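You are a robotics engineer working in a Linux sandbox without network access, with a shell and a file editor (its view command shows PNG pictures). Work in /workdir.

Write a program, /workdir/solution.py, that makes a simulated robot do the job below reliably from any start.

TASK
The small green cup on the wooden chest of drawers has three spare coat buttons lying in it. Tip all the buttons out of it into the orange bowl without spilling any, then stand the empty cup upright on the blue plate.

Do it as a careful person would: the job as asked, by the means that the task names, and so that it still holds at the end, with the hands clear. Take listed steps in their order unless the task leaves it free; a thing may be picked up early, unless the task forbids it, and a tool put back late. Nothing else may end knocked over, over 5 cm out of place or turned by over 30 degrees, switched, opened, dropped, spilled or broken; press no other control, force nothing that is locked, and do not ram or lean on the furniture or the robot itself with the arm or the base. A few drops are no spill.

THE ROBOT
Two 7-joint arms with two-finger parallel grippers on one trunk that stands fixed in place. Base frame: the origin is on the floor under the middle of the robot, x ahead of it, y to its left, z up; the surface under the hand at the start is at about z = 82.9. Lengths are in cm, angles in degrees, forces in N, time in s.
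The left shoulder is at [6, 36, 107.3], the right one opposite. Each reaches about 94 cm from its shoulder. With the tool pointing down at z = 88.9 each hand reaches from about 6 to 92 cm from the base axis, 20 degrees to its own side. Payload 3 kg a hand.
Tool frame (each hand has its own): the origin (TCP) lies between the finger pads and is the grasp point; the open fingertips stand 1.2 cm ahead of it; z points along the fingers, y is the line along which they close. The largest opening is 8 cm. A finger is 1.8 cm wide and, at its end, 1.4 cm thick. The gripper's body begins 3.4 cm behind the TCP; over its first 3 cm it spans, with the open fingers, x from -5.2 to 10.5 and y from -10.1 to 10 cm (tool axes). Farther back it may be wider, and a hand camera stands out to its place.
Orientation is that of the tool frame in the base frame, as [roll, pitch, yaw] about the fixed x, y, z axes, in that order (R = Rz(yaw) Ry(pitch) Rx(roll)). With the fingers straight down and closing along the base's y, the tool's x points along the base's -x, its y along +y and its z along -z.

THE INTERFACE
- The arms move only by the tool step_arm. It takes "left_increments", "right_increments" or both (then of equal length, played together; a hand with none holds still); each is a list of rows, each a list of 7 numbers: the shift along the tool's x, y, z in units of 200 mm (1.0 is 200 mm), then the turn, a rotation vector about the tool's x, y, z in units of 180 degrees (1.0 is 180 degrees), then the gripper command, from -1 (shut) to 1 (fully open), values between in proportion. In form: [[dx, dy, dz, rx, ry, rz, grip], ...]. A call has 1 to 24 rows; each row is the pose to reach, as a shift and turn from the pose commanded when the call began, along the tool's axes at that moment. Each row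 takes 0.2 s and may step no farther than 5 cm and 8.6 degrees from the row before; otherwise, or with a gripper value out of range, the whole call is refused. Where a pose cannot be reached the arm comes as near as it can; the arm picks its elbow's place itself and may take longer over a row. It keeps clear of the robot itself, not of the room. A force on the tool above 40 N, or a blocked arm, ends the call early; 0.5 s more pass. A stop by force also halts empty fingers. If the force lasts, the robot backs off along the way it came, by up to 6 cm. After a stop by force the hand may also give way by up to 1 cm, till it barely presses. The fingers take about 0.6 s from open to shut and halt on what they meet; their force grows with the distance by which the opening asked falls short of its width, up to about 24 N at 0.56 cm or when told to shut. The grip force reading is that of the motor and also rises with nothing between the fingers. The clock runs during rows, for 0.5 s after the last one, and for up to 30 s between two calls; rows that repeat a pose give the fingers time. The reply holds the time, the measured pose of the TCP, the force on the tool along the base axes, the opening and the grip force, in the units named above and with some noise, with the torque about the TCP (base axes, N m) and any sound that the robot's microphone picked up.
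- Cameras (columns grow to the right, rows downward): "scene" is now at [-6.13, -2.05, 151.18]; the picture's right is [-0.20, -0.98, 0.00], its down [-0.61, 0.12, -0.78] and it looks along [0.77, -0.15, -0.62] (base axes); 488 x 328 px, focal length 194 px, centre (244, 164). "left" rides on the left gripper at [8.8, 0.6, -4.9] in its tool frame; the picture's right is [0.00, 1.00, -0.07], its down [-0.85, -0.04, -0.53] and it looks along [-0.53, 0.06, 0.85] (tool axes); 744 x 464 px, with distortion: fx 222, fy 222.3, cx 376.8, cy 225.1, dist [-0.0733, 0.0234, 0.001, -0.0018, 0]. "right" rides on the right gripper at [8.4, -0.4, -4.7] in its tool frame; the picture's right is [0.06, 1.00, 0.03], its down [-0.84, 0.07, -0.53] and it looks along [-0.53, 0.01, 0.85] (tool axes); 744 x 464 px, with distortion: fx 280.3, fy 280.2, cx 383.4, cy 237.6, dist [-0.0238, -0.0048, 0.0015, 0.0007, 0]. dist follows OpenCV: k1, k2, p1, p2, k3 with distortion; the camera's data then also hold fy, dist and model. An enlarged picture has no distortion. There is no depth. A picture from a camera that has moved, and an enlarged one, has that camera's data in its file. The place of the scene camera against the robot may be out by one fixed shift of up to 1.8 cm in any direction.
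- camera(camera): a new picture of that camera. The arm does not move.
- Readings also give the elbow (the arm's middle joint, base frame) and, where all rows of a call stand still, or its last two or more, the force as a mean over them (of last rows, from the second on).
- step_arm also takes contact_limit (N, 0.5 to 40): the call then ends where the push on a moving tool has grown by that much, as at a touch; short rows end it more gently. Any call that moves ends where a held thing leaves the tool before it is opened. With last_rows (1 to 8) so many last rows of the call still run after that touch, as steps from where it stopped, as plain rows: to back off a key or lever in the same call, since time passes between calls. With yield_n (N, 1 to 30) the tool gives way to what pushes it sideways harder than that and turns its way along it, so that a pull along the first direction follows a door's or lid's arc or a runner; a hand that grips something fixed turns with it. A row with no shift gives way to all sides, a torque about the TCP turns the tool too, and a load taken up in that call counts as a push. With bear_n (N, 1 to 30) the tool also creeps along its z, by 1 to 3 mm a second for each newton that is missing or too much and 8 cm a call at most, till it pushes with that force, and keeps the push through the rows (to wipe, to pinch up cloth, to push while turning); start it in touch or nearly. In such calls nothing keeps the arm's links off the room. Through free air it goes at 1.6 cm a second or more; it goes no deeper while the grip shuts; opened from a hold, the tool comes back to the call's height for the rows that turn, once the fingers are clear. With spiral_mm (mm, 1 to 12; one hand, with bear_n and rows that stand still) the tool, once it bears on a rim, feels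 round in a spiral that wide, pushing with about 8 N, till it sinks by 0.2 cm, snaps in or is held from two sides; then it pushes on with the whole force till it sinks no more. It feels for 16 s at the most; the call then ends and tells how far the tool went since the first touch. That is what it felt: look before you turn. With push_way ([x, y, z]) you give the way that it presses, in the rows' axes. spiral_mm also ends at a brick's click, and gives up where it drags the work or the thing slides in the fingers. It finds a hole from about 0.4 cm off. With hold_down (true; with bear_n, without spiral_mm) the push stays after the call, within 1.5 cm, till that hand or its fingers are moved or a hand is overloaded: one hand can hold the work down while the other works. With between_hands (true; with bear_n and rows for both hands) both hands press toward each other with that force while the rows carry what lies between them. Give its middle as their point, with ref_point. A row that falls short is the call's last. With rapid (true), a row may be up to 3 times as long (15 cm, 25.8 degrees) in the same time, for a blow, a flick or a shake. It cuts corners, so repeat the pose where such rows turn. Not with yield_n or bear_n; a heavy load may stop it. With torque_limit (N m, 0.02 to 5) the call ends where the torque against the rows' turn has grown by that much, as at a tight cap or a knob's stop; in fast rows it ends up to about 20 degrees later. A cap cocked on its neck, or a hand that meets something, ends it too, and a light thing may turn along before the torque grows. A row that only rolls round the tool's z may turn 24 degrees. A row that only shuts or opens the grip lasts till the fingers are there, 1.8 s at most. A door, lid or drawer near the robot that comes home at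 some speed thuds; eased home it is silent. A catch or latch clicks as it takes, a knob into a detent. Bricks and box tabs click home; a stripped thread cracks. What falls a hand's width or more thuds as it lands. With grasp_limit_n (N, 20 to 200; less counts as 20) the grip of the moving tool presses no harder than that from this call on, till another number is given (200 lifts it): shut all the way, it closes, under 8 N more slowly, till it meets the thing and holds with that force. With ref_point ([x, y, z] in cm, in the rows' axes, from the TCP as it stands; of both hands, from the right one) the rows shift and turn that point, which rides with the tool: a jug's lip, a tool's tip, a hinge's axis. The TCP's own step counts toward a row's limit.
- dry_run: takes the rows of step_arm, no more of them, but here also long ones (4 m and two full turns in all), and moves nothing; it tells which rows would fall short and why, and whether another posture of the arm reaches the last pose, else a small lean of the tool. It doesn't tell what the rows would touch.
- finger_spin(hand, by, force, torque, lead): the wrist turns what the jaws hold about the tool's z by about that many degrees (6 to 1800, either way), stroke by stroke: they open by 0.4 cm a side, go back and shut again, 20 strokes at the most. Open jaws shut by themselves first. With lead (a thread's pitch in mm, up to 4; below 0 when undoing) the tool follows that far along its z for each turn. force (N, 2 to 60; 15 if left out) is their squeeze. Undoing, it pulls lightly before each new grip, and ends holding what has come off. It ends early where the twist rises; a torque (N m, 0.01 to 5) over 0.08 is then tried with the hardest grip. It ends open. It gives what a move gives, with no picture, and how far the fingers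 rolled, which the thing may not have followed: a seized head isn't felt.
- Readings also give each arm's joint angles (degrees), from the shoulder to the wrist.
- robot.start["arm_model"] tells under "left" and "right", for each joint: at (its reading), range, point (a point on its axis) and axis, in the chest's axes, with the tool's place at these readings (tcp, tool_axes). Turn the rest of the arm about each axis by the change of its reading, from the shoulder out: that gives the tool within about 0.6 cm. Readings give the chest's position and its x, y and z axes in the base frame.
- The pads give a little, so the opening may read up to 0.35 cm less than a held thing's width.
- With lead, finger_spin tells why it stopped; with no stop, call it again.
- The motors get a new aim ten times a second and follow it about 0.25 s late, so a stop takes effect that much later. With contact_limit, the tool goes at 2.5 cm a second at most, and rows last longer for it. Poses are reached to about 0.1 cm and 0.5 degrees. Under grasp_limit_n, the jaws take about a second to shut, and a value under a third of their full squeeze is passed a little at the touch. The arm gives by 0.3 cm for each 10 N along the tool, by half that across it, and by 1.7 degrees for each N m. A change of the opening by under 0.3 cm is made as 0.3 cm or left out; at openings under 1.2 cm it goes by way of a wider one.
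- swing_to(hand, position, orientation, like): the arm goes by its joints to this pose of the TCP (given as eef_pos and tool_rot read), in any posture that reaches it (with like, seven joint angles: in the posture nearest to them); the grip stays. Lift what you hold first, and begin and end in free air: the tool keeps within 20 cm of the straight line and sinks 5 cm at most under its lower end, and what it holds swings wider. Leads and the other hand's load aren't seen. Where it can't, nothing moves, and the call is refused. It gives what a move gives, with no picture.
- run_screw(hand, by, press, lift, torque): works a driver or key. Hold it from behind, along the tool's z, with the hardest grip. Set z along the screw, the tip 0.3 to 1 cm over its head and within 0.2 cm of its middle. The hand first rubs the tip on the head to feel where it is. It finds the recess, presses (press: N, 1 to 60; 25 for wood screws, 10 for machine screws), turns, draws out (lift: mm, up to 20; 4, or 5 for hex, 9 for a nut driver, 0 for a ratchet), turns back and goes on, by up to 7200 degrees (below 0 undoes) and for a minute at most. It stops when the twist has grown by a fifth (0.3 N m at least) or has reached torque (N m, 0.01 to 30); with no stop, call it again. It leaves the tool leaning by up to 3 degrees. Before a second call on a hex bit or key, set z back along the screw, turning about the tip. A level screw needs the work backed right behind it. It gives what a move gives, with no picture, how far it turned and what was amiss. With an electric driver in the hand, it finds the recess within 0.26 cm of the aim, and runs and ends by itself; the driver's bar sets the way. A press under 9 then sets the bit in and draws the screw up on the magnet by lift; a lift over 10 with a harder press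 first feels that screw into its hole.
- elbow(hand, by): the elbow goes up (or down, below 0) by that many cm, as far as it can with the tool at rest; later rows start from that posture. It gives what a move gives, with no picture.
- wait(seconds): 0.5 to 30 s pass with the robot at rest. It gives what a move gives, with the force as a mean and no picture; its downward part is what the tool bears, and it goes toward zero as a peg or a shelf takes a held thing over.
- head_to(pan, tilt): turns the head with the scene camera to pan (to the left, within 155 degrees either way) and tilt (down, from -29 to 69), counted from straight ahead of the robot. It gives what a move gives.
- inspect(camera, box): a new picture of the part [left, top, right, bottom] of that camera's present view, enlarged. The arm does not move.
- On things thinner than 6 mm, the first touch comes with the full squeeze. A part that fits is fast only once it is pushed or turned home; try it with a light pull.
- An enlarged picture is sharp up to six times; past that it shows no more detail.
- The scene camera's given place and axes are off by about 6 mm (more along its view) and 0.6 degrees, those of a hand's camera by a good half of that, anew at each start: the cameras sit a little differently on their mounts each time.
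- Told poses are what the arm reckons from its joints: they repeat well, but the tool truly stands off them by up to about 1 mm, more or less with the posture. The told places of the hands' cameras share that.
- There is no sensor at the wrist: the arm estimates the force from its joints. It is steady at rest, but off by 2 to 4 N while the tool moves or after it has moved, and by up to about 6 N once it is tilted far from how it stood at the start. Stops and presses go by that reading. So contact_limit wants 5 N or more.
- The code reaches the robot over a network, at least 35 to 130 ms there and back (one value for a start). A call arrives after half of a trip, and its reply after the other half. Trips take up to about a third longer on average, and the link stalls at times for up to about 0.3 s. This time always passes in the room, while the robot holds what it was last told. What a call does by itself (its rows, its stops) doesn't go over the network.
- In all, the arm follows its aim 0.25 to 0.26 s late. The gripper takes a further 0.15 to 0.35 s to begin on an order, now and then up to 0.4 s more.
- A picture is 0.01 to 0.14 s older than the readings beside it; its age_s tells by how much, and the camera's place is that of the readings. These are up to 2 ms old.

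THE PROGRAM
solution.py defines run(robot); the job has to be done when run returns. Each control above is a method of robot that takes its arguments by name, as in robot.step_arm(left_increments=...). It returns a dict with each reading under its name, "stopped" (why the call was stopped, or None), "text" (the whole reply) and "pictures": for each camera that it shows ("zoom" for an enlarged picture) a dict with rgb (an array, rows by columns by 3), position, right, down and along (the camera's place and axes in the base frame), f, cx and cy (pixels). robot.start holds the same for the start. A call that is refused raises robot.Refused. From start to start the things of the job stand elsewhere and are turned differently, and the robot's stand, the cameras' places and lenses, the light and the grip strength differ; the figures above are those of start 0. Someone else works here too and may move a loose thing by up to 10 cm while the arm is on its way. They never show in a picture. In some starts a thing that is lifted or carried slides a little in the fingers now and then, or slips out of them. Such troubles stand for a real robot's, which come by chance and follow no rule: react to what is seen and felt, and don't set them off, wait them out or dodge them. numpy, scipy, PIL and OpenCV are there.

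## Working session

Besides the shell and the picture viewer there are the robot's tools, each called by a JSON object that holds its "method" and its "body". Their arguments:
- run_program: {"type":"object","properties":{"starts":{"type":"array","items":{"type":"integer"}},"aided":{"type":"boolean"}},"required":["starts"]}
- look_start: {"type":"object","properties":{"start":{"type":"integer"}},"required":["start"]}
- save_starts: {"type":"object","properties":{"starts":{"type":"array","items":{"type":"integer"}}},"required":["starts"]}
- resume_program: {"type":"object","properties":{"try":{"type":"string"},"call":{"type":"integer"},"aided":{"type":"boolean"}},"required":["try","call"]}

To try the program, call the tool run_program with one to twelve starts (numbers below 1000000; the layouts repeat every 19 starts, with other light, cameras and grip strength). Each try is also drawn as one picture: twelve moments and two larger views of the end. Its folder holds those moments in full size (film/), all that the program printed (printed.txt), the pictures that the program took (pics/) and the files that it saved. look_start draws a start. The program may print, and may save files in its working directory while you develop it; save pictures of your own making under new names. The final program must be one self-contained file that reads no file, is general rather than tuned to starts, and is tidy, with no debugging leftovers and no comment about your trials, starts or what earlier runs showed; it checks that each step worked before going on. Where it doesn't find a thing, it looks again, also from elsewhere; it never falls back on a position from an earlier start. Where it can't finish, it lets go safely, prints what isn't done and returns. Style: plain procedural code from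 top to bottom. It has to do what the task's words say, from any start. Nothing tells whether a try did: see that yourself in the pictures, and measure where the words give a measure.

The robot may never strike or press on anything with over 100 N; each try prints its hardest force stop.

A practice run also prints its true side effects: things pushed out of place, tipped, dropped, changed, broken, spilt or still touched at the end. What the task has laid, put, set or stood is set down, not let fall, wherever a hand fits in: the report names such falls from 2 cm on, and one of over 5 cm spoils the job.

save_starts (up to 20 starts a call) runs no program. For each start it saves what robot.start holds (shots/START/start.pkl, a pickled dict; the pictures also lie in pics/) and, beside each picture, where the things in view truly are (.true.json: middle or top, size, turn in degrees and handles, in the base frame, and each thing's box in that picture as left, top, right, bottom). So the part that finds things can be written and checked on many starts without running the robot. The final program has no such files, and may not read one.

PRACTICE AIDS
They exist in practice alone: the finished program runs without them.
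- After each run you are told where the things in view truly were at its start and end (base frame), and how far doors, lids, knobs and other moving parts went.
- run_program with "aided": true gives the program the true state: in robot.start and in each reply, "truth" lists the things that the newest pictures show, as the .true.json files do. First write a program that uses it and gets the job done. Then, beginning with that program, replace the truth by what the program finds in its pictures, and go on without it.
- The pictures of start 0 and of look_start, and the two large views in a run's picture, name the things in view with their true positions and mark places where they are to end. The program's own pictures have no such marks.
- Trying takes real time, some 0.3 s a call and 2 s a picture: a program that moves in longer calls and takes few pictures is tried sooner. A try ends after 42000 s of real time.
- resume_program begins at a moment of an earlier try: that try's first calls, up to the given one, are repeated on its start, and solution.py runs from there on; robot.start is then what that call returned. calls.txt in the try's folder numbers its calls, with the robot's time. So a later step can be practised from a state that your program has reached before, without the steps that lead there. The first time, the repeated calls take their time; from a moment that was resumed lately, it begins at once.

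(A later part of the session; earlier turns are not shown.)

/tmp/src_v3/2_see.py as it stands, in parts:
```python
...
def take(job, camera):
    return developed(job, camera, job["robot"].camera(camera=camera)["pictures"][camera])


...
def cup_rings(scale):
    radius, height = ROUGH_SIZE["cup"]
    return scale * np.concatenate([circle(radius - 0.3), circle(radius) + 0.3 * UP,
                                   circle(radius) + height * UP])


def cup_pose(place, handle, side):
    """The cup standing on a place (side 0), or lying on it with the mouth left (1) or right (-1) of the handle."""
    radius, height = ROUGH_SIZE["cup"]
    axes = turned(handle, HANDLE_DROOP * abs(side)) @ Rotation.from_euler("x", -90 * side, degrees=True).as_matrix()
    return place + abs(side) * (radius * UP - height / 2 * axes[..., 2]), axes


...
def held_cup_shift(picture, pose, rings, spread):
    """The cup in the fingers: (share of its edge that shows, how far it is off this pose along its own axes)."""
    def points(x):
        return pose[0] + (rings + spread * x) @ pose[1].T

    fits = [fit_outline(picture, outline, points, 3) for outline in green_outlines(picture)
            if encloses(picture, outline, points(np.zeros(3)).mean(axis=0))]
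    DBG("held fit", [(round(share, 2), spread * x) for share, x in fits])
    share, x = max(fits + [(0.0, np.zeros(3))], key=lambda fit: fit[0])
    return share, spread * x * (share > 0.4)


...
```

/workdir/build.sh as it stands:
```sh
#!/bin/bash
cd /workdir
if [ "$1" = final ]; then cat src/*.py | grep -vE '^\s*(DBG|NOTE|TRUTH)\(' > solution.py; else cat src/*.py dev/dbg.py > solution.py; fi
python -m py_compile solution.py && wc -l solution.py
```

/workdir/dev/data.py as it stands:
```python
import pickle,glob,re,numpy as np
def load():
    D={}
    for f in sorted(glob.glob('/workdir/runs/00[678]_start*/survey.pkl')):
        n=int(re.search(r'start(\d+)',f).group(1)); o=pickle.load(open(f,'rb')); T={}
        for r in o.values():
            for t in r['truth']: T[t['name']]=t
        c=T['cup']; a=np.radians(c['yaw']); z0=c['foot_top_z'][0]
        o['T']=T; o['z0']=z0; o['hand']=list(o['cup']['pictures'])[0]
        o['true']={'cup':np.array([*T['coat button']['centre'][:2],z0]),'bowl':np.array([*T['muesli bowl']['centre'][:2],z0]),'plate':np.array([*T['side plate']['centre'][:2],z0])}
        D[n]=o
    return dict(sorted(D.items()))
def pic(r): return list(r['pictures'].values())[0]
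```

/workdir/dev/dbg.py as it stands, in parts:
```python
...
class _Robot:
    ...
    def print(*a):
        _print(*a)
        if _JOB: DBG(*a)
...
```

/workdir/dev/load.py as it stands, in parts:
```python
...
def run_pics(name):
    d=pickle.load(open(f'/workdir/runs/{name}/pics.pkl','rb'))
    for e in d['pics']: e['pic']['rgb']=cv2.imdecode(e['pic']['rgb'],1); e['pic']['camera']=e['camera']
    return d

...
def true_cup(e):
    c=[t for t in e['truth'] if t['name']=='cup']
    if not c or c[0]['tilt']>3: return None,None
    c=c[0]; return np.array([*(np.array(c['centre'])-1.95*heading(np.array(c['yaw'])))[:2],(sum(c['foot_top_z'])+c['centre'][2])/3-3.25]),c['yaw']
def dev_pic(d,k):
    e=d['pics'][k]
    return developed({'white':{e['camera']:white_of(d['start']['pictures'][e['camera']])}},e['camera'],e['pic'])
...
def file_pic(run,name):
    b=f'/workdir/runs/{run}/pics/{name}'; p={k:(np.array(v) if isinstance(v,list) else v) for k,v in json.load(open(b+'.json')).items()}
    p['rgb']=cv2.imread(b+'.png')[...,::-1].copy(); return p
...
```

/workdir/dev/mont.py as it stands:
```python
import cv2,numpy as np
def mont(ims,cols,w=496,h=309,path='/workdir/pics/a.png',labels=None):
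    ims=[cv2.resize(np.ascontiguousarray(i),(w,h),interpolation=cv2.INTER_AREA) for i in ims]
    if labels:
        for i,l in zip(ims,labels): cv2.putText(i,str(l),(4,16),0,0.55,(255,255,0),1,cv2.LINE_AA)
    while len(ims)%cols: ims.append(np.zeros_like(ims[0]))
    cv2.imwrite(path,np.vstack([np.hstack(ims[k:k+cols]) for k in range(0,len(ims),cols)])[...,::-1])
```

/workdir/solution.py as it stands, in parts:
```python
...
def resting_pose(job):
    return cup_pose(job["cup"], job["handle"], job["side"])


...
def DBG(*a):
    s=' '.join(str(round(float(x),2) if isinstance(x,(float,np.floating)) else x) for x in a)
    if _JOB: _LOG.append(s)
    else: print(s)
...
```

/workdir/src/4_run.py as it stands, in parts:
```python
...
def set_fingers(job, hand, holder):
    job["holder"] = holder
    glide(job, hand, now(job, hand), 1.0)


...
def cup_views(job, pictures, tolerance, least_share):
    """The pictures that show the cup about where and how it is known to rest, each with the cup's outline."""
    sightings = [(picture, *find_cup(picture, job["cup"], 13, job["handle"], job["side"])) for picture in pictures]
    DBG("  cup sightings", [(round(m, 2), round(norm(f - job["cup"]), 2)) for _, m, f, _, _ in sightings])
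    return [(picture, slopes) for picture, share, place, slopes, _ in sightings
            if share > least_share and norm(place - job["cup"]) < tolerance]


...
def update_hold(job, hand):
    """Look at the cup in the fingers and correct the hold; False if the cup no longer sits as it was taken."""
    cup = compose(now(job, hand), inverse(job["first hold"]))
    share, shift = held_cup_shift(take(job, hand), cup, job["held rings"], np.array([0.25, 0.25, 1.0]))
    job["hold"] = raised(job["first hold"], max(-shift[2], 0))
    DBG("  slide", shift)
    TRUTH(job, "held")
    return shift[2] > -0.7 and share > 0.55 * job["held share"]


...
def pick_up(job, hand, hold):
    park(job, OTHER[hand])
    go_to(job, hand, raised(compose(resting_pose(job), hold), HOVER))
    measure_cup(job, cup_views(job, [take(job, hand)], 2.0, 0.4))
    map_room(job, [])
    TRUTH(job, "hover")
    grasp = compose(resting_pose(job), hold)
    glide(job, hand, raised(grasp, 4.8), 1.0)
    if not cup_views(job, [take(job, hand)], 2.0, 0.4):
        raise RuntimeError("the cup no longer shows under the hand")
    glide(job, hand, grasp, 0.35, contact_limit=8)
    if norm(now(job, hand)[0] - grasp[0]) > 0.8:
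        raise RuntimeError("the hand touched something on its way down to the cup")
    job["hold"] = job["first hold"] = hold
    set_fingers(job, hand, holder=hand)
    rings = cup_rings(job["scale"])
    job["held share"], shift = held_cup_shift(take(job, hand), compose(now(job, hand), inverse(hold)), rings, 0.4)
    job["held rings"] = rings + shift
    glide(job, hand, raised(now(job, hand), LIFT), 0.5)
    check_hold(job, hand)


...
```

```bash
cd /workdir && sed -i 's/held_cup_shift/cup_shift/g' src/*.py dev/*.py && python - <<'E'
def sub(p,a,b):
    s=open(p).read(); assert s.count(a)==1,a; open(p,'w').write(s.replace(a,b))
sub('src/4_run.py','''    if not cup_views(job, [take(job, hand)], 2.0, 0.4):
        raise RuntimeError("the cup no longer shows under the hand")
''','''    rings = cup_rings(job["scale"])
    if cup_shift(take(job, hand), resting_pose(job), rings, 0.15)[0] < 0.55:
        raise RuntimeError("the cup no longer shows under the hand")
''')
sub('src/4_run.py','''    set_fingers(job, hand, holder=hand)
    rings = cup_rings(job["scale"])
''','''    set_fingers(job, hand, holder=hand)
''')
sub('src/2_see.py','"""The cup in the fingers: (share','"""The cup from close by: (share')
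E
./build.sh final; awk 'length>120' solution.py; grep -n "def pick_up" -A22 solution.py; grep -c "DBG\|FAKE\|truth" solution.py; cp solution.py /tmp/solution_v4.py; rm -rf /tmp/src_v4; cp -r src /tmp/src_v4
```

```text
1255 solution.py
1081:def pick_up(job, hand, hold):
1082-    park(job, OTHER[hand])
1083-    go_to(job, hand, raised(compose(resting_pose(job), hold), HOVER))
1084-    measure_cup(job, cup_views(job, [take(job, hand)], 2.0, 0.4))
1085-    map_room(job, [])
1086-    grasp = compose(resting_pose(job), hold)
1087-    glide(job, hand, raised(grasp, 4.8), 1.0)
1088-    rings = cup_rings(job["scale"])
1089-    if cup_shift(take(job, hand), resting_pose(job), rings, 0.15)[0] < 0.55:
1090-        raise RuntimeError("the cup no longer shows under the hand")
1091-    glide(job, hand, grasp, 0.35, contact_limit=8)
1092-    if norm(now(job, hand)[0] - grasp[0]) > 0.8:
1093-        raise RuntimeError("the hand touched something on its way down to the cup")
1094-    job["hold"] = job["first hold"] = hold
1095-    set_fingers(job, hand, holder=hand)
1096-    job["held share"], shift = cup_shift(take(job, hand), compose(now(job, hand), inverse(hold)), rings, 0.4)
1097-    job["held rings"] = rings + shift
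1098-    glide(job, hand, raised(now(job, hand), LIFT), 0.5)
1099-    check_hold(job, hand)
1100-
1101-
1102-def bring_over_bowl(job, hand, final_tilt):
1103-    """Carry the cup over the bowl and tip it to the brink; returns the whole path of the tipping."""
0
```

```bash
cd /workdir/dev && cat > t43.py <<'E'
from load import *
_JOB['on']=1
# the same check on close views of a lying cup
for f in sorted(glob.glob('/workdir/runs/03[0-6]*')):
    r=os.path.basename(f)
    if not os.path.exists(f+'/pics.pkl'): continue
    d=run_pics(r); P=d['pics']
    for k,e in enumerate(P[:-1]):
        if 'pick_up' in e['stack'][:3] and e['job']['holder'] is None and e['truth'] and true_cup(e)[0] is None and 'pick_up' in P[k+1]['stack'][:3]:
            j=P[k+1]['job']; p=dev_pic(d,k)
            print(r,k,[round(cup_shift(p,cup_pose(j['cup'],j['handle'],s),cup_rings(j['scale']),0.15)[0],2) for s in (1,-1)])
E
python t43.py | tail -20
```

```text
Traceback (most recent call last):
  File "/workdir/dev/t43.py", line 2, in <module>
    _JOB['on']=1
    ^^^^
NameError: name '_JOB' is not defined
```

```bash
cd /workdir/dev && sed -i "s/^_JOB\['on'\]=1/import load; load._JOB['on']=1/" t43.py && python t43.py | tail -20
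```

```text
032_start6004 23 [0.87, 0.87]
032_start6029 20 [0.61, 0.68]
032_start6033 83 [0.59, 0.57]
034_start7003 14 [0.85, 0.85]
035_start5000 7 [0.72, 0.75]
036_start6003 28 [0.76, 0.76]
036_start6011 28 [0.95, 0.95]
036_start6012 28 [0.83, 0.86]
036_start6012 38 [0.84, 0.85]
```

```bash
cd /workdir && sed -i 's/rings, 0.15)\[0\] < 0.55:/rings, 0.15)[0] < 0.5:/' src/4_run.py && ./build.sh final && grep -n "rings, 0.15" solution.py && cp solution.py /tmp/solution_v4.py && rm -rf /tmp/src_v4 && cp -r src /tmp/src_v4
```

```text
1255 solution.py
1089:    if cup_shift(take(job, hand), resting_pose(job), rings, 0.15)[0] < 0.5:
```

{"method": "run_program", "body": {"starts": [9000,9001,9002,9003,9004,9005,9006,9007,9008,9009]}}

```text
start 9000: the program ran to its end; ended at 261 s after 171 calls; force stops 0; side effects: hall cup tipped; picture: runs/044_start9000/film.png
truly, at the start (base frame, cm): cup middle [81.0, 31.7, 85.5], turned -34.0 degrees; muesli bowl middle [70.7, 3.3, 85.3], turned 138.0 degrees; side plate middle [84.2, -18.2, 83.4], turned -154.0 degrees; hand cream bottle middle [62.6, 31.9, 87.0], turned 132.0 degrees; earphone case middle [60.9, 39.5, 83.2], turned 160.0 degrees
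truly, at the end (base frame, cm): cup middle [85.6, -18.7, 85.1], turned -59.0 degrees; muesli bowl middle [70.7, 3.3, 85.3], turned 138.0 degrees; coat button middle [70.7, 3.8, 83.1], turned -66.0 degrees; coat button middle [73.0, 3.0, 83.1], turned -142.0 degrees; coat button middle [69.4, 1.3, 83.1], turned -60.0 degrees; side plate middle [84.2, -18.2, 83.4], turned -154.0 degrees; hand cream bottle middle [62.6, 31.9, 87.0], turned 132.0 degrees; earphone case middle [60.9, 39.5, 83.2], turned 160.0 degrees
truly, parts that move: top left pine drawer slides from 0 (shut) to 314 (open) mm: 0 at the start, 0 to 0 on the way, 0 at the end; top right pine drawer slides from 0 (shut) to 314 (open) mm: 0 at the start, 0 to 0 on the way, 0 at the end
Trouble: the cup has slid in the fingers
Trouble: the cup is not between the fingers
Trouble: no clear way to take the cup and go on with it
Trouble: no clear way to take the cup and go on with it
Trouble: no clear way to take the cup and go on with it
Trouble: no clear way to take the cup and go on with it
Done: all 3 buttons lie in the bowl.
Not done: standing the cup on the plate.

start 9001: the program ran to its end; ended at 109 s after 74 calls; force stops 0; side effects: none; picture: runs/044_start9001/film.png
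truly, at the start (base frame, cm): cup middle [68.4, 16.4, 85.0], turned 80.0 degrees; muesli bowl middle [87.6, -5.6, 84.8], turned -130.0 degrees; coat button middle [68.0, 14.6, 83.6], turned 60.0 degrees; side plate middle [70.1, -22.6, 82.8], turned -162.0 degrees; hall table lamp middle [86.3, -63.7, 114.3], turned -166.0 degrees
truly, at the end (base frame, cm): cup middle [70.1, -22.0, 85.5], turned 108.0 degrees; muesli bowl middle [87.6, -5.6, 84.8], turned -130.0 degrees; coat button middle [86.7, -5.6, 82.6], turned -91.0 degrees; coat button middle [85.8, -4.0, 82.9], turned -129.0 degrees; side plate middle [70.1, -22.6, 82.8], turned -162.0 degrees
truly, parts that move: top left pine drawer slides from 0 (shut) to 314 (open) mm: 39.1 at the start, 39.1 to 39.1 on the way, 39.1 at the end; top right pine drawer slides from 0 (shut) to 314 (open) mm: 0 at the start, 0 to 0 on the way, 0 at the end
Done: all 3 buttons lie in the bowl.
Done: the cup stands upright on the plate.

start 9002: the program ran to its end; ended at 511 s after 283 calls; force stops 0; side effects: hall cup tipped; picture: runs/044_start9002/film.png
truly, at the start (base frame, cm): cup middle [81.2, 19.5, 85.5], turned 20.0 degrees; muesli bowl middle [77.8, 6.0, 85.3], turned -180.0 degrees; side plate middle [89.6, -20.0, 83.4], turned 42.0 degrees; hand cream bottle middle [75.4, 35.1, 87.7], turned 151.0 degrees
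truly, at the end (base frame, cm): cup middle [84.9, -7.8, 84.6], turned 5.0 degrees; muesli bowl middle [77.8, 6.0, 85.3], turned -180.0 degrees; coat button middle [78.1, -16.9, 82.5], turned -113.0 degrees; coat button middle [80.8, -14.0, 82.5], turned -136.0 degrees; side plate middle [89.6, -20.0, 83.4], turned 42.0 degrees
truly, parts that move: top left pine drawer slides from 0 (shut) to 314 (open) mm: 0 at the start, 0 to 0 on the way, 0 at the end; top right pine drawer slides from 0 (shut) to 314 (open) mm: 0 at the start, 0 to 0 on the way, 0 at the end
Trouble: the cup is not between the fingers
Trouble: the cup no longer shows under the hand
Trouble: the cup no longer shows under the hand
Trouble: the cup no longer shows under the hand
Trouble: the cup no longer shows under the hand
Trouble: the cup no longer shows under the hand
Trouble: no clear way to take the cup and go on with it
Trouble: no clear way to take the cup and go on with it
Trouble: no clear way to take the cup and go on with it
Trouble: no clear way to take the cup and go on with it
Not done: the buttons have not been tipped into the bowl.
Not done: standing the cup on the plate.

start 9003: the program ran to its end; ended at 311 s after 197 calls; force stops 0; side effects: none; picture: runs/044_start9003/film.png
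truly, at the start (base frame, cm): cup middle [85.9, 36.0, 85.2], turned 117.0 degrees; muesli bowl middle [78.1, 11.1, 85.0], turned -131.0 degrees; side plate middle [87.0, -24.6, 83.1], turned -21.0 degrees
truly, at the end (base frame, cm): cup middle [87.5, -26.1, 85.7], turned -59.0 degrees; muesli bowl middle [78.1, 11.1, 85.0], turned -131.0 degrees; coat button middle [80.4, 11.7, 82.8], turned 7.0 degrees; coat button middle [78.8, 13.4, 82.8], turned -124.0 degrees; coat button middle [76.9, 12.7, 83.1], turned 125.0 degrees; side plate middle [87.0, -24.6, 83.1], turned -21.0 degrees; earphone case middle [71.3, 42.4, 85.4], turned 110.0 degrees
truly, parts that move: top left pine drawer slides from 0 (shut) to 314 (open) mm: 45 at the start, 45 to 45 on the way, 45 at the end; top right pine drawer slides from 0 (shut) to 314 (open) mm: 38.2 at the start, 38.2 to 38.2 on the way, 38.2 at the end
Trouble: the cup no longer shows under the hand
Trouble: the cup no longer shows under the hand
Trouble: the cup has slid in the fingers
Done: all 3 buttons lie in the bowl.
Done: the cup stands upright on the plate.

start 9004: the program ran to its end; ended at 207 s after 139 calls; force stops 0; side effects: none; picture: runs/044_start9004/film.png
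truly, at the start (base frame, cm): cup middle [72.6, 30.3, 85.1], turned 168.0 degrees; muesli bowl middle [72.5, 7.3, 84.9], turned 62.0 degrees; side plate middle [72.9, -15.9, 82.9], turned -147.0 degrees; hand cream bottle middle [75.4, 37.9, 87.1], turned 141.0 degrees; earphone case middle [63.0, 44.7, 82.8], turned -148.0 degrees
truly, at the end (base frame, cm): cup middle [73.8, -15.7, 85.6], turned -31.0 degrees; muesli bowl middle [72.5, 7.3, 84.9], turned 62.0 degrees; coat button middle [74.2, 8.9, 82.7], turned -86.0 degrees; coat button middle [71.4, 8.2, 82.7], turned -174.0 degrees; coat button middle [71.7, 5.4, 82.7], turned -73.0 degrees; side plate middle [72.9, -15.9, 82.9], turned -147.0 degrees; earphone case middle [63.0, 44.7, 82.8], turned -148.0 degrees
truly, parts that move: top left pine drawer slides from 0 (shut) to 314 (open) mm: 0 at the start, 0 to 0 on the way, 0 at the end; top right pine drawer slides from 0 (shut) to 314 (open) mm: 0 at the start, 0 to 0 on the way, 0 at the end
Done: all 3 buttons lie in the bowl.
Done: the cup stands upright on the plate.

start 9005: the program ran to its end; ended at 203 s after 130 calls; force stops 0; side effects: none; picture: runs/044_start9005/film.png
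truly, at the start (base frame, cm): cup middle [75.0, 19.6, 86.0], turned 103.0 degrees; muesli bowl middle [84.2, 3.1, 85.8], turned -160.0 degrees; side plate middle [77.4, -22.8, 83.9], turned 107.0 degrees; hall table lamp middle [79.0, -51.7, 115.3], turned -158.0 degrees; hand cream bottle middle [66.2, 30.0, 87.9], turned 161.0 degrees; earphone case middle [60.8, 36.2, 84.8], turned 180.0 degrees
truly, at the end (base frame, cm): cup middle [77.1, -21.5, 86.5], turned 45.0 degrees; muesli bowl middle [84.2, 3.1, 85.8], turned -160.0 degrees; coat button middle [84.3, 0.6, 83.6], turned -81.0 degrees; coat button middle [86.4, 2.1, 83.6], turned 109.0 degrees; coat button middle [84.4, 0.4, 84.1], turned -91.0 degrees; side plate middle [77.4, -22.8, 83.9], turned 107.0 degrees; hall table lamp middle [79.0, -51.7, 115.3], turned -158.0 degrees; earphone case middle [60.8, 36.2, 84.8], turned 180.0 degrees; hand cream bottle middle [66.2, 30.0, 87.9], turned 161.0 degrees
truly, parts that move: top left pine drawer slides from 0 (shut) to 314 (open) mm: 0 at the start, 0 to 0 on the way, 0 at the end; top right pine drawer slides from 0 (shut) to 314 (open) mm: 41 at the start, 41 to 41 on the way, 41 at the end
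Done: all 3 buttons lie in the bowl.
Done: the cup stands upright on the plate.

start 9006: the program ran to its end; ended at 168 s after 120 calls; force stops 0; side effects: none; picture: runs/044_start9006/film.png
truly, at the start (base frame, cm): cup middle [75.7, 4.4, 86.2], turned -82.0 degrees; muesli bowl middle [88.8, -9.0, 86.0], turned -175.0 degrees; coat button middle [75.5, 6.3, 84.7], turned -102.0 degrees; side plate middle [65.9, -26.2, 84.0], turned -33.0 degrees; hall table lamp middle [85.2, -55.0, 115.4], turned -149.0 degrees; hand cream bottle middle [70.3, 21.8, 88.2], turned 121.0 degrees
truly, at the end (base frame, cm): cup middle [65.3, -25.0, 86.7], turned 134.0 degrees; muesli bowl middle [88.8, -9.0, 86.0], turned -175.0 degrees; coat button middle [88.3, -5.5, 84.2], turned -54.0 degrees; side plate middle [65.9, -26.2, 84.0], turned -33.0 degrees
truly, parts that move: top left pine drawer slides from 0 (shut) to 314 (open) mm: 0 at the start, 0 to 0 on the way, 0 at the end; top right pine drawer slides from 0 (shut) to 314 (open) mm: 0 at the start, 0 to 0 on the way, 0 at the end
Done: all 3 buttons lie in the bowl.
Done: the cup stands upright on the plate.

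start 9007: the program ran to its end; ended at 163 s after 104 calls; force stops 0; side effects: none; picture: runs/044_start9007/film.png
truly, at the start (base frame, cm): cup middle [65.6, 16.3, 86.7], turned -23.0 degrees; muesli bowl middle [65.1, -1.2, 86.5], turned 5.0 degrees; coat button middle [63.9, 17.0, 85.3], turned -43.0 degrees; side plate middle [86.7, -25.1, 84.6], turned -102.0 degrees; hand cream bottle middle [72.0, 31.3, 88.7], turned 162.0 degrees
truly, at the end (base frame, cm): cup middle [84.2, -24.2, 87.2], turned 178.0 degrees; muesli bowl middle [65.1, -1.2, 86.5], turned 5.0 degrees; coat button middle [67.4, -0.4, 84.5], turned 165.0 degrees; coat button middle [65.5, -0.7, 84.3], turned 71.0 degrees; side plate middle [86.7, -25.1, 84.6], turned -102.0 degrees; earphone case middle [62.2, 35.5, 84.5], turned 180.0 degrees
truly, parts that move: top left pine drawer slides from 0 (shut) to 314 (open) mm: 0 at the start, 0 to 0 on the way, 0 at the end; top right pine drawer slides from 0 (shut) to 314 (open) mm: 0 at the start, 0 to 0 on the way, 0 at the end
Done: all 3 buttons lie in the bowl.
Done: the cup stands upright on the plate.

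start 9008: the program ran to its end; ended at 91 s after 74 calls; force stops 0; side effects: none; picture: runs/044_start9008/film.png
truly, at the start (base frame, cm): cup middle [71.9, -29.1, 85.2], turned 140.0 degrees; muesli bowl middle [73.8, -53.2, 85.0], turned -46.0 degrees; side plate middle [53.0, -67.0, 83.1], turned -107.0 degrees
truly, at the end (base frame, cm): cup middle [52.4, -66.6, 85.7], turned 89.0 degrees; muesli bowl middle [73.8, -53.2, 85.0], turned -46.0 degrees; coat button middle [72.4, -53.8, 82.8], turned -179.0 degrees; coat button middle [75.7, -54.3, 82.8], turned 175.0 degrees; coat button middle [72.4, -51.8, 83.0], turned 131.0 degrees; side plate middle [53.0, -67.0, 83.1], turned -107.0 degrees
truly, parts that move: top left pine drawer slides from 0 (shut) to 314 (open) mm: 0 at the start, 0 to 0 on the way, 0 at the end; top right pine drawer slides from 0 (shut) to 314 (open) mm: 0 at the start, 0 to 0 on the way, 0 at the end
Done: all 3 buttons lie in the bowl.
Done: the cup stands upright on the plate.

start 9009: the program ran to its end; ended at 153 s after 109 calls; force stops 0; side effects: none; picture: runs/044_start9009/film.png
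truly, at the start (base frame, cm): cup middle [82.3, 13.4, 84.8], turned 86.0 degrees; muesli bowl middle [80.7, -1.5, 84.6], turned -98.0 degrees; side plate middle [86.2, -23.0, 82.7], turned -15.0 degrees
truly, at the end (base frame, cm): cup middle [87.7, -22.2, 85.3], turned 31.0 degrees; muesli bowl middle [80.7, -1.5, 84.6], turned -98.0 degrees; side plate middle [86.2, -23.0, 82.7], turned -15.0 degrees; earphone case middle [66.0, 36.2, 82.5], turned 175.0 degrees
truly, parts that move: top left pine drawer slides from 0 (shut) to 314 (open) mm: 0 at the start, 0 to 0 on the way, 0 at the end; top right pine drawer slides from 0 (shut) to 314 (open) mm: 47.6 at the start, 47.6 to 47.6 on the way, 47.6 at the end
Done: all 3 buttons lie in the bowl.
Done: the cup stands upright on the plate.
```

{"method": "run_program", "body": {"starts": [9010,9011,9012,9013,9014,9015,9016,9017,9018,9019]}}

```text
start 9010: the program ran to its end; ended at 169 s after 120 calls; force stops 0; side effects: none; picture: runs/045_start9010/film.png
truly, at the start (base frame, cm): cup middle [82.3, 12.2, 85.8], turned 69.0 degrees; muesli bowl middle [67.5, 3.4, 85.6], turned 89.0 degrees; side plate middle [78.6, -28.2, 83.6], turned -56.0 degrees; earphone case middle [70.7, 34.2, 86.2], turned 41.0 degrees; hand cream bottle middle [78.8, 30.3, 87.4], turned 148.0 degrees
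truly, at the end (base frame, cm): cup middle [77.2, -27.1, 86.3], turned 137.0 degrees; muesli bowl middle [67.5, 3.4, 85.6], turned 89.0 degrees; coat button middle [68.8, 5.6, 83.3], turned 61.0 degrees; coat button middle [69.8, 3.4, 83.3], turned -10.0 degrees; coat button middle [66.9, 3.3, 83.3], turned 63.0 degrees; side plate middle [78.6, -28.2, 83.6], turned -56.0 degrees; earphone case middle [70.7, 34.2, 86.2], turned 41.0 degrees
truly, parts that move: top left pine drawer slides from 0 (shut) to 314 (open) mm: 0 at the start, 0 to 0 on the way, 0 at the end; top right pine drawer slides from 0 (shut) to 314 (open) mm: 0 at the start, 0 to 0 on the way, 0 at the end
Done: all 3 buttons lie in the bowl.
Done: the cup stands upright on the plate.

start 9011: the program ran to its end; ended at 98 s after 69 calls; force stops 0; side effects: none; picture: runs/045_start9011/film.png
truly, at the start (base frame, cm): cup middle [68.3, 13.2, 85.3], turned -3.0 degrees; muesli bowl middle [54.2, -5.1, 85.1], turned 130.0 degrees; coat button middle [66.4, 13.3, 83.9], turned -23.0 degrees; side plate middle [87.2, -12.1, 83.1], turned -126.0 degrees; cordless phone middle [65.7, 25.7, 95.7], turned -46.0 degrees; phone charger middle [66.3, 26.2, 90.0], turned -46.0 degrees; hand cream bottle middle [42.9, 7.8, 86.7], turned -126.0 degrees; phone charger plug middle [80.7, 20.7, 92.5], turned -46.0 degrees; travel adapter middle [56.6, 34.2, 83.1], turned -173.0 degrees; earphone case middle [33.2, 13.6, 83.0], turned 164.0 degrees; phone charger cord middle [77.3, 20.8, 84.2]
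truly, at the end (base frame, cm): cup middle [87.1, -14.3, 85.8], turned -77.0 degrees; muesli bowl middle [54.2, -5.1, 85.1], turned 130.0 degrees; coat button middle [52.6, -3.1, 83.0], turned -45.0 degrees; coat button middle [52.8, -7.0, 82.9], turned 115.0 degrees; coat button middle [54.1, -5.0, 82.9], turned -72.0 degrees; side plate middle [87.2, -12.1, 83.1], turned -126.0 degrees; cordless phone middle [65.7, 25.7, 95.7], turned -46.0 degrees; earphone case middle [33.2, 13.6, 83.0], turned 164.0 degrees; hand cream bottle middle [42.9, 7.8, 86.7], turned -126.0 degrees; travel adapter middle [56.6, 34.2, 83.1], turned -173.0 degrees
truly, parts that move: top left pine drawer slides from 0 (shut) to 314 (open) mm: 44.2 at the start, 44.2 to 44.2 on the way, 44.2 at the end; top right pine drawer slides from 0 (shut) to 314 (open) mm: 0 at the start, 0 to 0 on the way, 0 at the end
Done: all 3 buttons lie in the bowl.
Done: the cup stands upright on the plate.

start 9012: the program ran to its end; ended at 111 s after 76 calls; force stops 0; side effects: none; picture: runs/045_start9012/film.png
truly, at the start (base frame, cm): cup middle [81.6, 7.0, 86.4], turned 22.0 degrees; muesli bowl middle [62.4, -23.1, 86.2], turned 170.0 degrees; side plate middle [86.7, -30.0, 84.2], turned -51.0 degrees; hall table lamp middle [83.5, -64.5, 115.6], turned 178.0 degrees; earphone case middle [67.4, 25.7, 85.2], turned -163.0 degrees; hand cream bottle middle [76.8, 27.5, 88.4], turned 144.0 degrees
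truly, at the end (base frame, cm): cup middle [87.9, -30.8, 86.9], turned 0.0 degrees; muesli bowl middle [62.4, -23.1, 86.2], turned 170.0 degrees; coat button middle [60.1, -22.5, 83.9], turned 58.0 degrees; coat button middle [61.7, -20.7, 83.9], turned 22.0 degrees; coat button middle [63.6, -22.4, 83.9], turned 64.0 degrees; side plate middle [86.7, -30.0, 84.2], turned -51.0 degrees
truly, parts that move: top left pine drawer slides from 0 (shut) to 314 (open) mm: 0 at the start, 0 to 0 on the way, 0 at the end; top right pine drawer slides from 0 (shut) to 314 (open) mm: 0 at the start, 0 to 0 on the way, 0 at the end
Done: all 3 buttons lie in the bowl.
Done: the cup stands upright on the plate.

start 9013: the program ran to its end; ended at 156 s after 108 calls; force stops 0; side effects: none; picture: runs/045_start9013/film.png
truly, at the start (base frame, cm): cup middle [76.8, 28.1, 86.0], turned -101.0 degrees; muesli bowl middle [67.4, 3.2, 85.8], turned -168.0 degrees; side plate middle [81.1, -17.7, 83.8], turned -99.0 degrees
truly, at the end (base frame, cm): cup middle [78.6, -17.3, 86.5], turned -166.0 degrees; muesli bowl middle [67.4, 3.2, 85.8], turned -168.0 degrees; coat button middle [65.2, 3.3, 83.6], turned 159.0 degrees; coat button middle [67.0, 5.1, 83.6], turned -12.0 degrees; coat button middle [69.5, 4.4, 83.6], turned -129.0 degrees; side plate middle [81.1, -17.7, 83.8], turned -99.0 degrees; earphone case middle [65.8, 43.5, 83.7], turned -159.0 degrees
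truly, parts that move: top left pine drawer slides from 0 (shut) to 314 (open) mm: 0 at the start, 0 to 0 on the way, 0 at the end; top right pine drawer slides from 0 (shut) to 314 (open) mm: 0 at the start, 0 to 0 on the way, 0 at the end
Done: all 3 buttons lie in the bowl.
Done: the cup stands upright on the plate.

start 9014: the program ran to its end; ended at 164 s after 106 calls; force stops 0; side effects: none; picture: runs/045_start9014/film.png
truly, at the start (base frame, cm): cup middle [79.0, 19.9, 84.8], turned -173.0 degrees; muesli bowl middle [64.2, 8.2, 84.6], turned -159.0 degrees; coat button middle [80.9, 20.1, 83.4], turned 167.0 degrees; side plate middle [85.3, -19.3, 82.7], turned -92.0 degrees; hand cream bottle middle [69.9, 27.3, 86.6], turned -160.0 degrees; earphone case middle [63.3, 41.6, 82.5], turned 1.0 degrees; cordless phone middle [93.7, 27.1, 95.0], turned -88.0 degrees
truly, at the end (base frame, cm): cup middle [86.5, -18.1, 85.3], turned 3.0 degrees; muesli bowl middle [64.2, 8.2, 84.6], turned -159.0 degrees; coat button middle [61.8, 9.2, 82.5], turned 140.0 degrees; coat button middle [62.0, 7.4, 82.8], turned 160.0 degrees; coat button middle [65.0, 7.6, 82.4], turned 175.0 degrees; side plate middle [85.3, -19.3, 82.7], turned -92.0 degrees; earphone case middle [63.3, 41.6, 82.5], turned 1.0 degrees; hand cream bottle middle [69.9, 27.3, 86.6], turned -160.0 degrees
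truly, parts that move: top left pine drawer slides from 0 (shut) to 314 (open) mm: 0 at the start, 0 to 0 on the way, 0 at the end; top right pine drawer slides from 0 (shut) to 314 (open) mm: 0 at the start, 0 to 0 on the way, 0 at the end
Done: all 3 buttons lie in the bowl.
Done: the cup stands upright on the plate.

start 9015: the program ran to its end; ended at 159 s after 106 calls; force stops 0; side effects: none; picture: runs/045_start9015/film.png
truly, at the start (base frame, cm): cup middle [90.5, 22.1, 86.4], turned -38.0 degrees; muesli bowl middle [63.1, 16.2, 86.2], turned 40.0 degrees; side plate middle [69.3, -11.3, 84.3], turned 89.0 degrees; earphone case middle [59.7, 37.4, 85.3], turned -160.0 degrees; hand cream bottle middle [70.8, 41.6, 88.6], turned -152.0 degrees
truly, at the end (base frame, cm): cup middle [70.1, -12.4, 86.9], turned -86.0 degrees; muesli bowl middle [63.1, 16.2, 86.2], turned 40.0 degrees; coat button middle [61.6, 15.4, 84.0], turned -12.0 degrees; coat button middle [64.2, 16.3, 84.0], turned -31.0 degrees; coat button middle [62.8, 14.4, 84.3], turned 87.0 degrees; side plate middle [69.3, -11.3, 84.3], turned 89.0 degrees; earphone case middle [59.7, 37.4, 85.3], turned -160.0 degrees; hand cream bottle middle [70.8, 41.6, 88.6], turned -152.0 degrees
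truly, parts that move: top left pine drawer slides from 0 (shut) to 314 (open) mm: 0 at the start, 0 to 0 on the way, 0 at the end; top right pine drawer slides from 0 (shut) to 314 (open) mm: 0 at the start, 0 to 0 on the way, 0 at the end
Done: all 3 buttons lie in the bowl.
Done: the cup stands upright on the plate.

start 9016: the program ran to its end; ended at 107 s after 77 calls; force stops 0; side effects: none; picture: runs/045_start9016/film.png
truly, at the start (base frame, cm): cup middle [73.0, 17.3, 86.4], turned -128.0 degrees; muesli bowl middle [61.5, 0.3, 86.2], turned -128.0 degrees; coat button middle [74.1, 18.8, 85.0], turned -148.0 degrees; side plate middle [78.0, -23.9, 84.3], turned 96.0 degrees; hand cream bottle middle [67.0, 25.2, 88.2], turned -174.0 degrees; earphone case middle [65.7, 36.0, 86.6], turned 127.0 degrees; cordless phone middle [93.9, 21.9, 97.9], turned -92.0 degrees
truly, at the end (base frame, cm): cup middle [76.4, -25.4, 86.9], turned -144.0 degrees; muesli bowl middle [61.5, 0.3, 86.2], turned -128.0 degrees; coat button middle [60.0, 0.4, 84.0], turned 87.0 degrees; coat button middle [63.7, 1.4, 84.0], turned -151.0 degrees; coat button middle [59.8, 1.9, 84.4], turned -144.0 degrees; side plate middle [78.0, -23.9, 84.3], turned 96.0 degrees; earphone case middle [65.7, 36.0, 86.6], turned 127.0 degrees; hand cream bottle middle [67.0, 25.2, 88.2], turned -174.0 degrees
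truly, parts that move: top left pine drawer slides from 0 (shut) to 314 (open) mm: 0 at the start, 0 to 0 on the way, 0 at the end; top right pine drawer slides from 0 (shut) to 314 (open) mm: 57 at the start, 57 to 57 on the way, 57 at the end
Done: all 3 buttons lie in the bowl.
Done: the cup stands upright on the plate.

start 9017: the program ran to its end; ended at 109 s after 81 calls; force stops 0; side effects: none; picture: runs/045_start9017/film.png
truly, at the start (base frame, cm): cup middle [69.0, 14.8, 85.4], turned 79.0 degrees; muesli bowl middle [92.7, -3.9, 85.2], turned -40.0 degrees; coat button middle [68.6, 13.0, 84.0], turned 59.0 degrees; side plate middle [70.6, -30.3, 83.3], turned -45.0 degrees; hand cream bottle middle [71.3, 25.0, 87.4], turned -133.0 degrees; earphone case middle [72.8, 33.4, 84.2], turned 179.0 degrees; hall table lamp middle [90.0, -58.0, 114.7], turned 178.0 degrees
truly, at the end (base frame, cm): cup middle [71.1, -29.7, 85.9], turned 47.0 degrees; muesli bowl middle [92.7, -3.9, 85.2], turned -40.0 degrees; side plate middle [70.6, -30.3, 83.3], turned -45.0 degrees
truly, parts that move: top left pine drawer slides from 0 (shut) to 314 (open) mm: 0 at the start, 0 to 0 on the way, 0 at the end; top right pine drawer slides from 0 (shut) to 314 (open) mm: 0 at the start, 0 to 0 on the way, 0 at the end
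Done: all 3 buttons lie in the bowl.
Done: the cup stands upright on the plate.

start 9018: the program ran to its end; ended at 113 s after 79 calls; force stops 0; side effects: none; picture: runs/045_start9018/film.png
truly, at the start (base frame, cm): cup middle [75.9, 4.2, 85.3], turned 106.0 degrees; muesli bowl middle [91.6, -17.2, 85.1], turned 174.0 degrees; side plate middle [61.8, -24.7, 83.1], turned 81.0 degrees; hall table lamp middle [74.4, -64.4, 114.6], turned -164.0 degrees; hand cream bottle middle [75.6, 18.8, 87.2], turned 120.0 degrees
truly, at the end (base frame, cm): cup middle [61.3, -25.1, 85.8], turned -167.0 degrees; muesli bowl middle [91.6, -17.2, 85.1], turned 174.0 degrees; coat button middle [92.6, -16.3, 82.9], turned 131.0 degrees; side plate middle [61.8, -24.7, 83.1], turned 81.0 degrees; hall table lamp middle [74.4, -64.4, 114.6], turned -164.0 degrees
truly, parts that move: top left pine drawer slides from 0 (shut) to 314 (open) mm: 0 at the start, 0 to 0 on the way, 0 at the end; top right pine drawer slides from 0 (shut) to 314 (open) mm: 0 at the start, 0 to 0 on the way, 0 at the end
Done: all 3 buttons lie in the bowl.
Done: the cup stands upright on the plate.

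start 9019: the program ran to its end; ended at 198 s after 139 calls; force stops 0; side effects: none; picture: runs/045_start9019/film.png
truly, at the start (base frame, cm): cup middle [81.0, 31.7, 85.5], turned -34.0 degrees; muesli bowl middle [70.7, 3.3, 85.3], turned 138.0 degrees; side plate middle [84.2, -18.2, 83.4], turned -154.0 degrees; hand cream bottle middle [62.6, 31.9, 87.0], turned 132.0 degrees; earphone case middle [60.9, 39.5, 83.2], turned 160.0 degrees; cordless phone middle [93.4, 27.8, 96.9], turned -88.0 degrees
truly, at the end (base frame, cm): cup middle [85.1, -19.7, 86.0], turned -58.0 degrees; muesli bowl middle [70.7, 3.3, 85.3], turned 138.0 degrees; coat button middle [70.1, 3.9, 83.1], turned -54.0 degrees; coat button middle [70.0, 1.0, 83.1], turned -80.0 degrees; coat button middle [72.7, 2.2, 83.1], turned -139.0 degrees; side plate middle [84.2, -18.2, 83.4], turned -154.0 degrees; hand cream bottle middle [62.6, 31.9, 87.0], turned 132.0 degrees; earphone case middle [60.9, 39.5, 83.2], turned 160.0 degrees
truly, parts that move: top left pine drawer slides from 0 (shut) to 314 (open) mm: 0 at the start, 0 to 0 on the way, 0 at the end; top right pine drawer slides from 0 (shut) to 314 (open) mm: 0 at the start, 0 to 0 on the way, 0 at the end
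Trouble: the cup no longer shows under the hand
Done: all 3 buttons lie in the bowl.
Done: the cup stands upright on the plate.
```

View /workdir/runs/044_start9000/film.png

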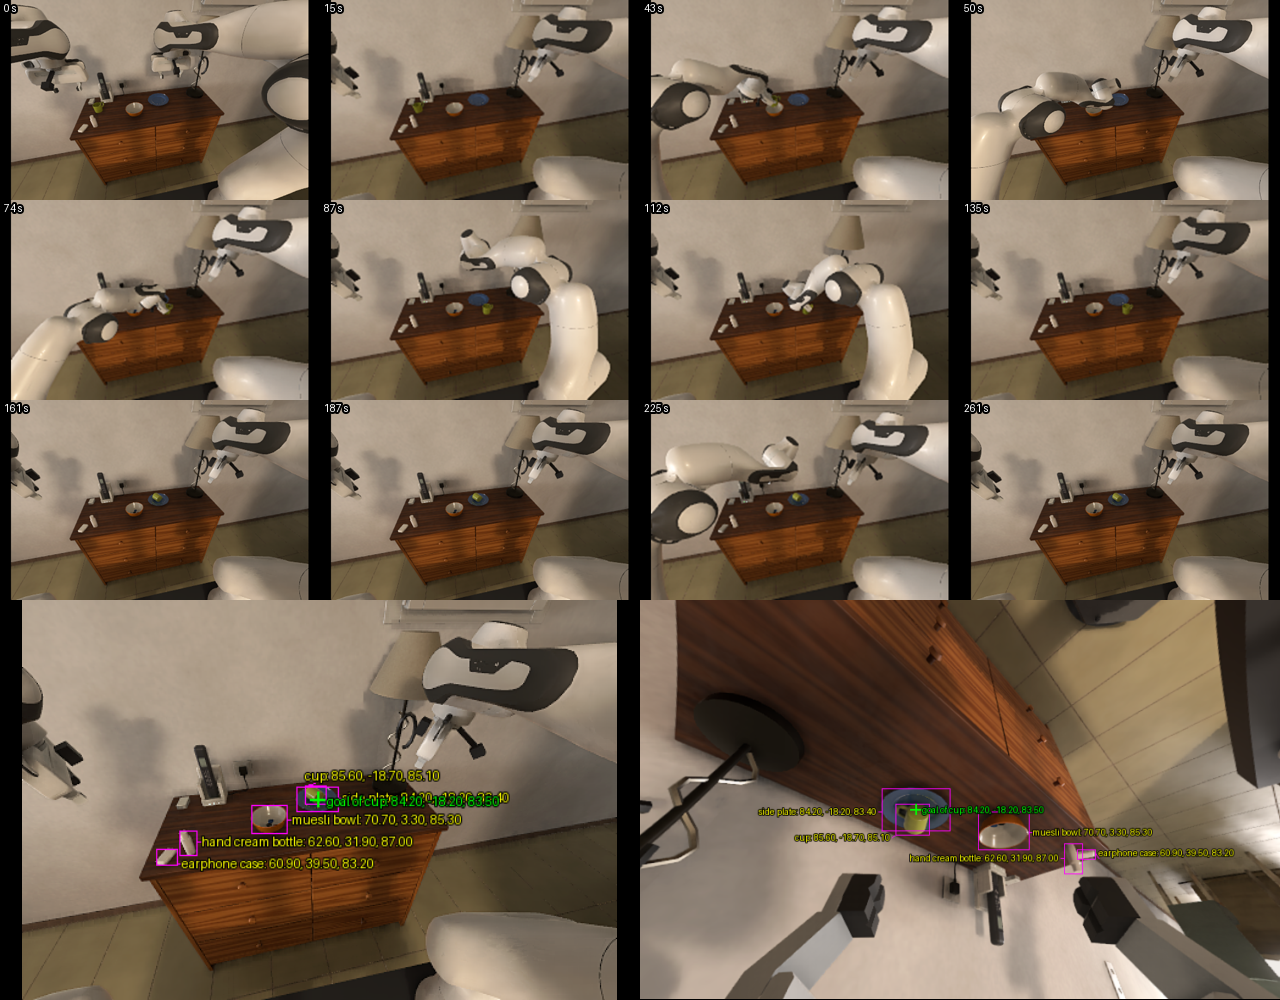

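```bash
cd /workdir/dev && cat > seq.py <<'E'
import sys,glob,os
def seq(r):
    run='/workdir/runs/'+r
    names=sorted(os.path.basename(f)[:-4] for f in glob.glob(run+'/pics/*.png'))[3:]
    out=[]
    for l in open(run+'/calls.txt'):
        w=l.split(); out.append((int(w[0]),float(w[1]),names.pop(0) if w[3] in('camera','inspect') else {'swing_to':'S','step_arm':'a'}.get(w[3],w[3])))
    return out
if __name__=='__main__':
    a,b=int(sys.argv[2]),int(sys.argv[3])
    print(' '.join(f'{n}:{c}' for n,t,c in seq(sys.argv[1]) if a<=n<=b))
E
python seq.py 044_start9000 12 130; echo; python seq.py 044_start9002 12 100
```

```text
12:014_left 13:015_zoom 14:S 15:S 16:S 17:S 18:S 19:022_left 20:a 21:025_left 22:a 23:a 24:029_left 25:a 26:031_left 27:S 28:S 29:035_left 30:036_right 31:037_scene 32:S 33:S 34:S 35:S 36:043_right 37:044_scene 38:S 39:S 40:S 41:S 42:S 43:S 44:S 45:S 46:wait 47:S 48:S 49:S 50:S 51:S 52:S 53:062_left 54:063_zoom 55:S 56:S 57:067_left 58:a 59:a 60:a 61:a 62:S 63:075_left 64:076_right 65:077_scene 66:S 67:080_right 68:S 69:S 70:084_left 71:085_zoom 72:S 73:S 74:088_right 75:089_zoom 76:S 77:092_right 78:a 79:094_right 80:a 81:a 82:098_right 83:a 84:100_right 85:101_right 86:a 87:a 88:a 89:S 90:107_left 91:108_right 92:109_scene 93:S 94:112_right 95:S 96:S 97:115_left 98:116_zoom 99:S 100:S 101:120_right 102:121_zoom 103:S 104:124_right 105:a 106:126_right 107:a 108:a 109:130_right 110:a 111:132_right 112:S 113:S 114:a 115:S 116:138_left 117:139_right 118:140_scene 119:S 120:142_right 121:S 122:S 123:146_left 124:147_zoom 125:S 126:S 127:151_right 128:152_zoom 129:S 130:154_left

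12:014_left 13:015_zoom 14:S 15:S 16:019_left 17:a 18:021_left 19:a 20:a 21:025_left 22:a 23:027_left 24:S 25:S 26:S 27:S 28:S 29:035_left 30:a 31:a 32:a 33:a 34:S 35:S 36:S 37:S 38:S 39:048_left 40:049_right 41:050_scene 42:S 43:053_right 44:S 45:S 46:S 47:S 48:S 49:060_left 50:S 51:S 52:064_right 53:065_zoom 54:S 55:068_right 56:a 57:070_right 58:a 59:a 60:074_right 61:a 62:076_right 63:S 64:S 65:a 66:S 67:083_left 68:084_right 69:085_scene 70:head_to 71:S 72:S 73:090_left 74:091_right 75:092_scene 76:S 77:S 78:S 79:097_right 80:S 81:S 82:101_left 83:S 84:S 85:105_right 86:106_zoom 87:S 88:108_right 89:a 90:111_right 91:a 92:S 93:114_left 94:115_right 95:116_scene 96:head_to 97:S 98:S 99:121_left 100:122_right
```

```bash
cd /workdir/dev && cat > t44.py <<'E'
from load import *
from seq import seq
L=[('044_start9000',n) for n in('098_right','100_right','130_right','132_right')]+[('044_start9002',n) for n in('074_right','076_right')]
for r in ('044_start9002','044_start9003','045_start9019'):
    s=[c for n,t,c in seq(r)]
    al=[(r,s[i]) for i in range(3,len(s)-3) if s[i][0].isdigit() and s[i-1]=='a' and s[i-2][0].isdigit() and s[i-3]=='S' and s[i+1:i+3]!=['a','a']]
    print(al); L+=al[:3]
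mont([file_pic(*a)['rgb'] for a in L],3,496,309,labels=[a[0][-4:]+' '+a[1] for a in L])
E
python t44.py
```

```text
[('044_start9002', '111_right'), ('044_start9002', '144_right'), ('044_start9002', '172_right'), ('044_start9002', '200_right'), ('044_start9002', '227_right')]
[('044_start9003', '021_left'), ('044_start9003', '047_left')]
[('045_start9019', '095_right')]
```

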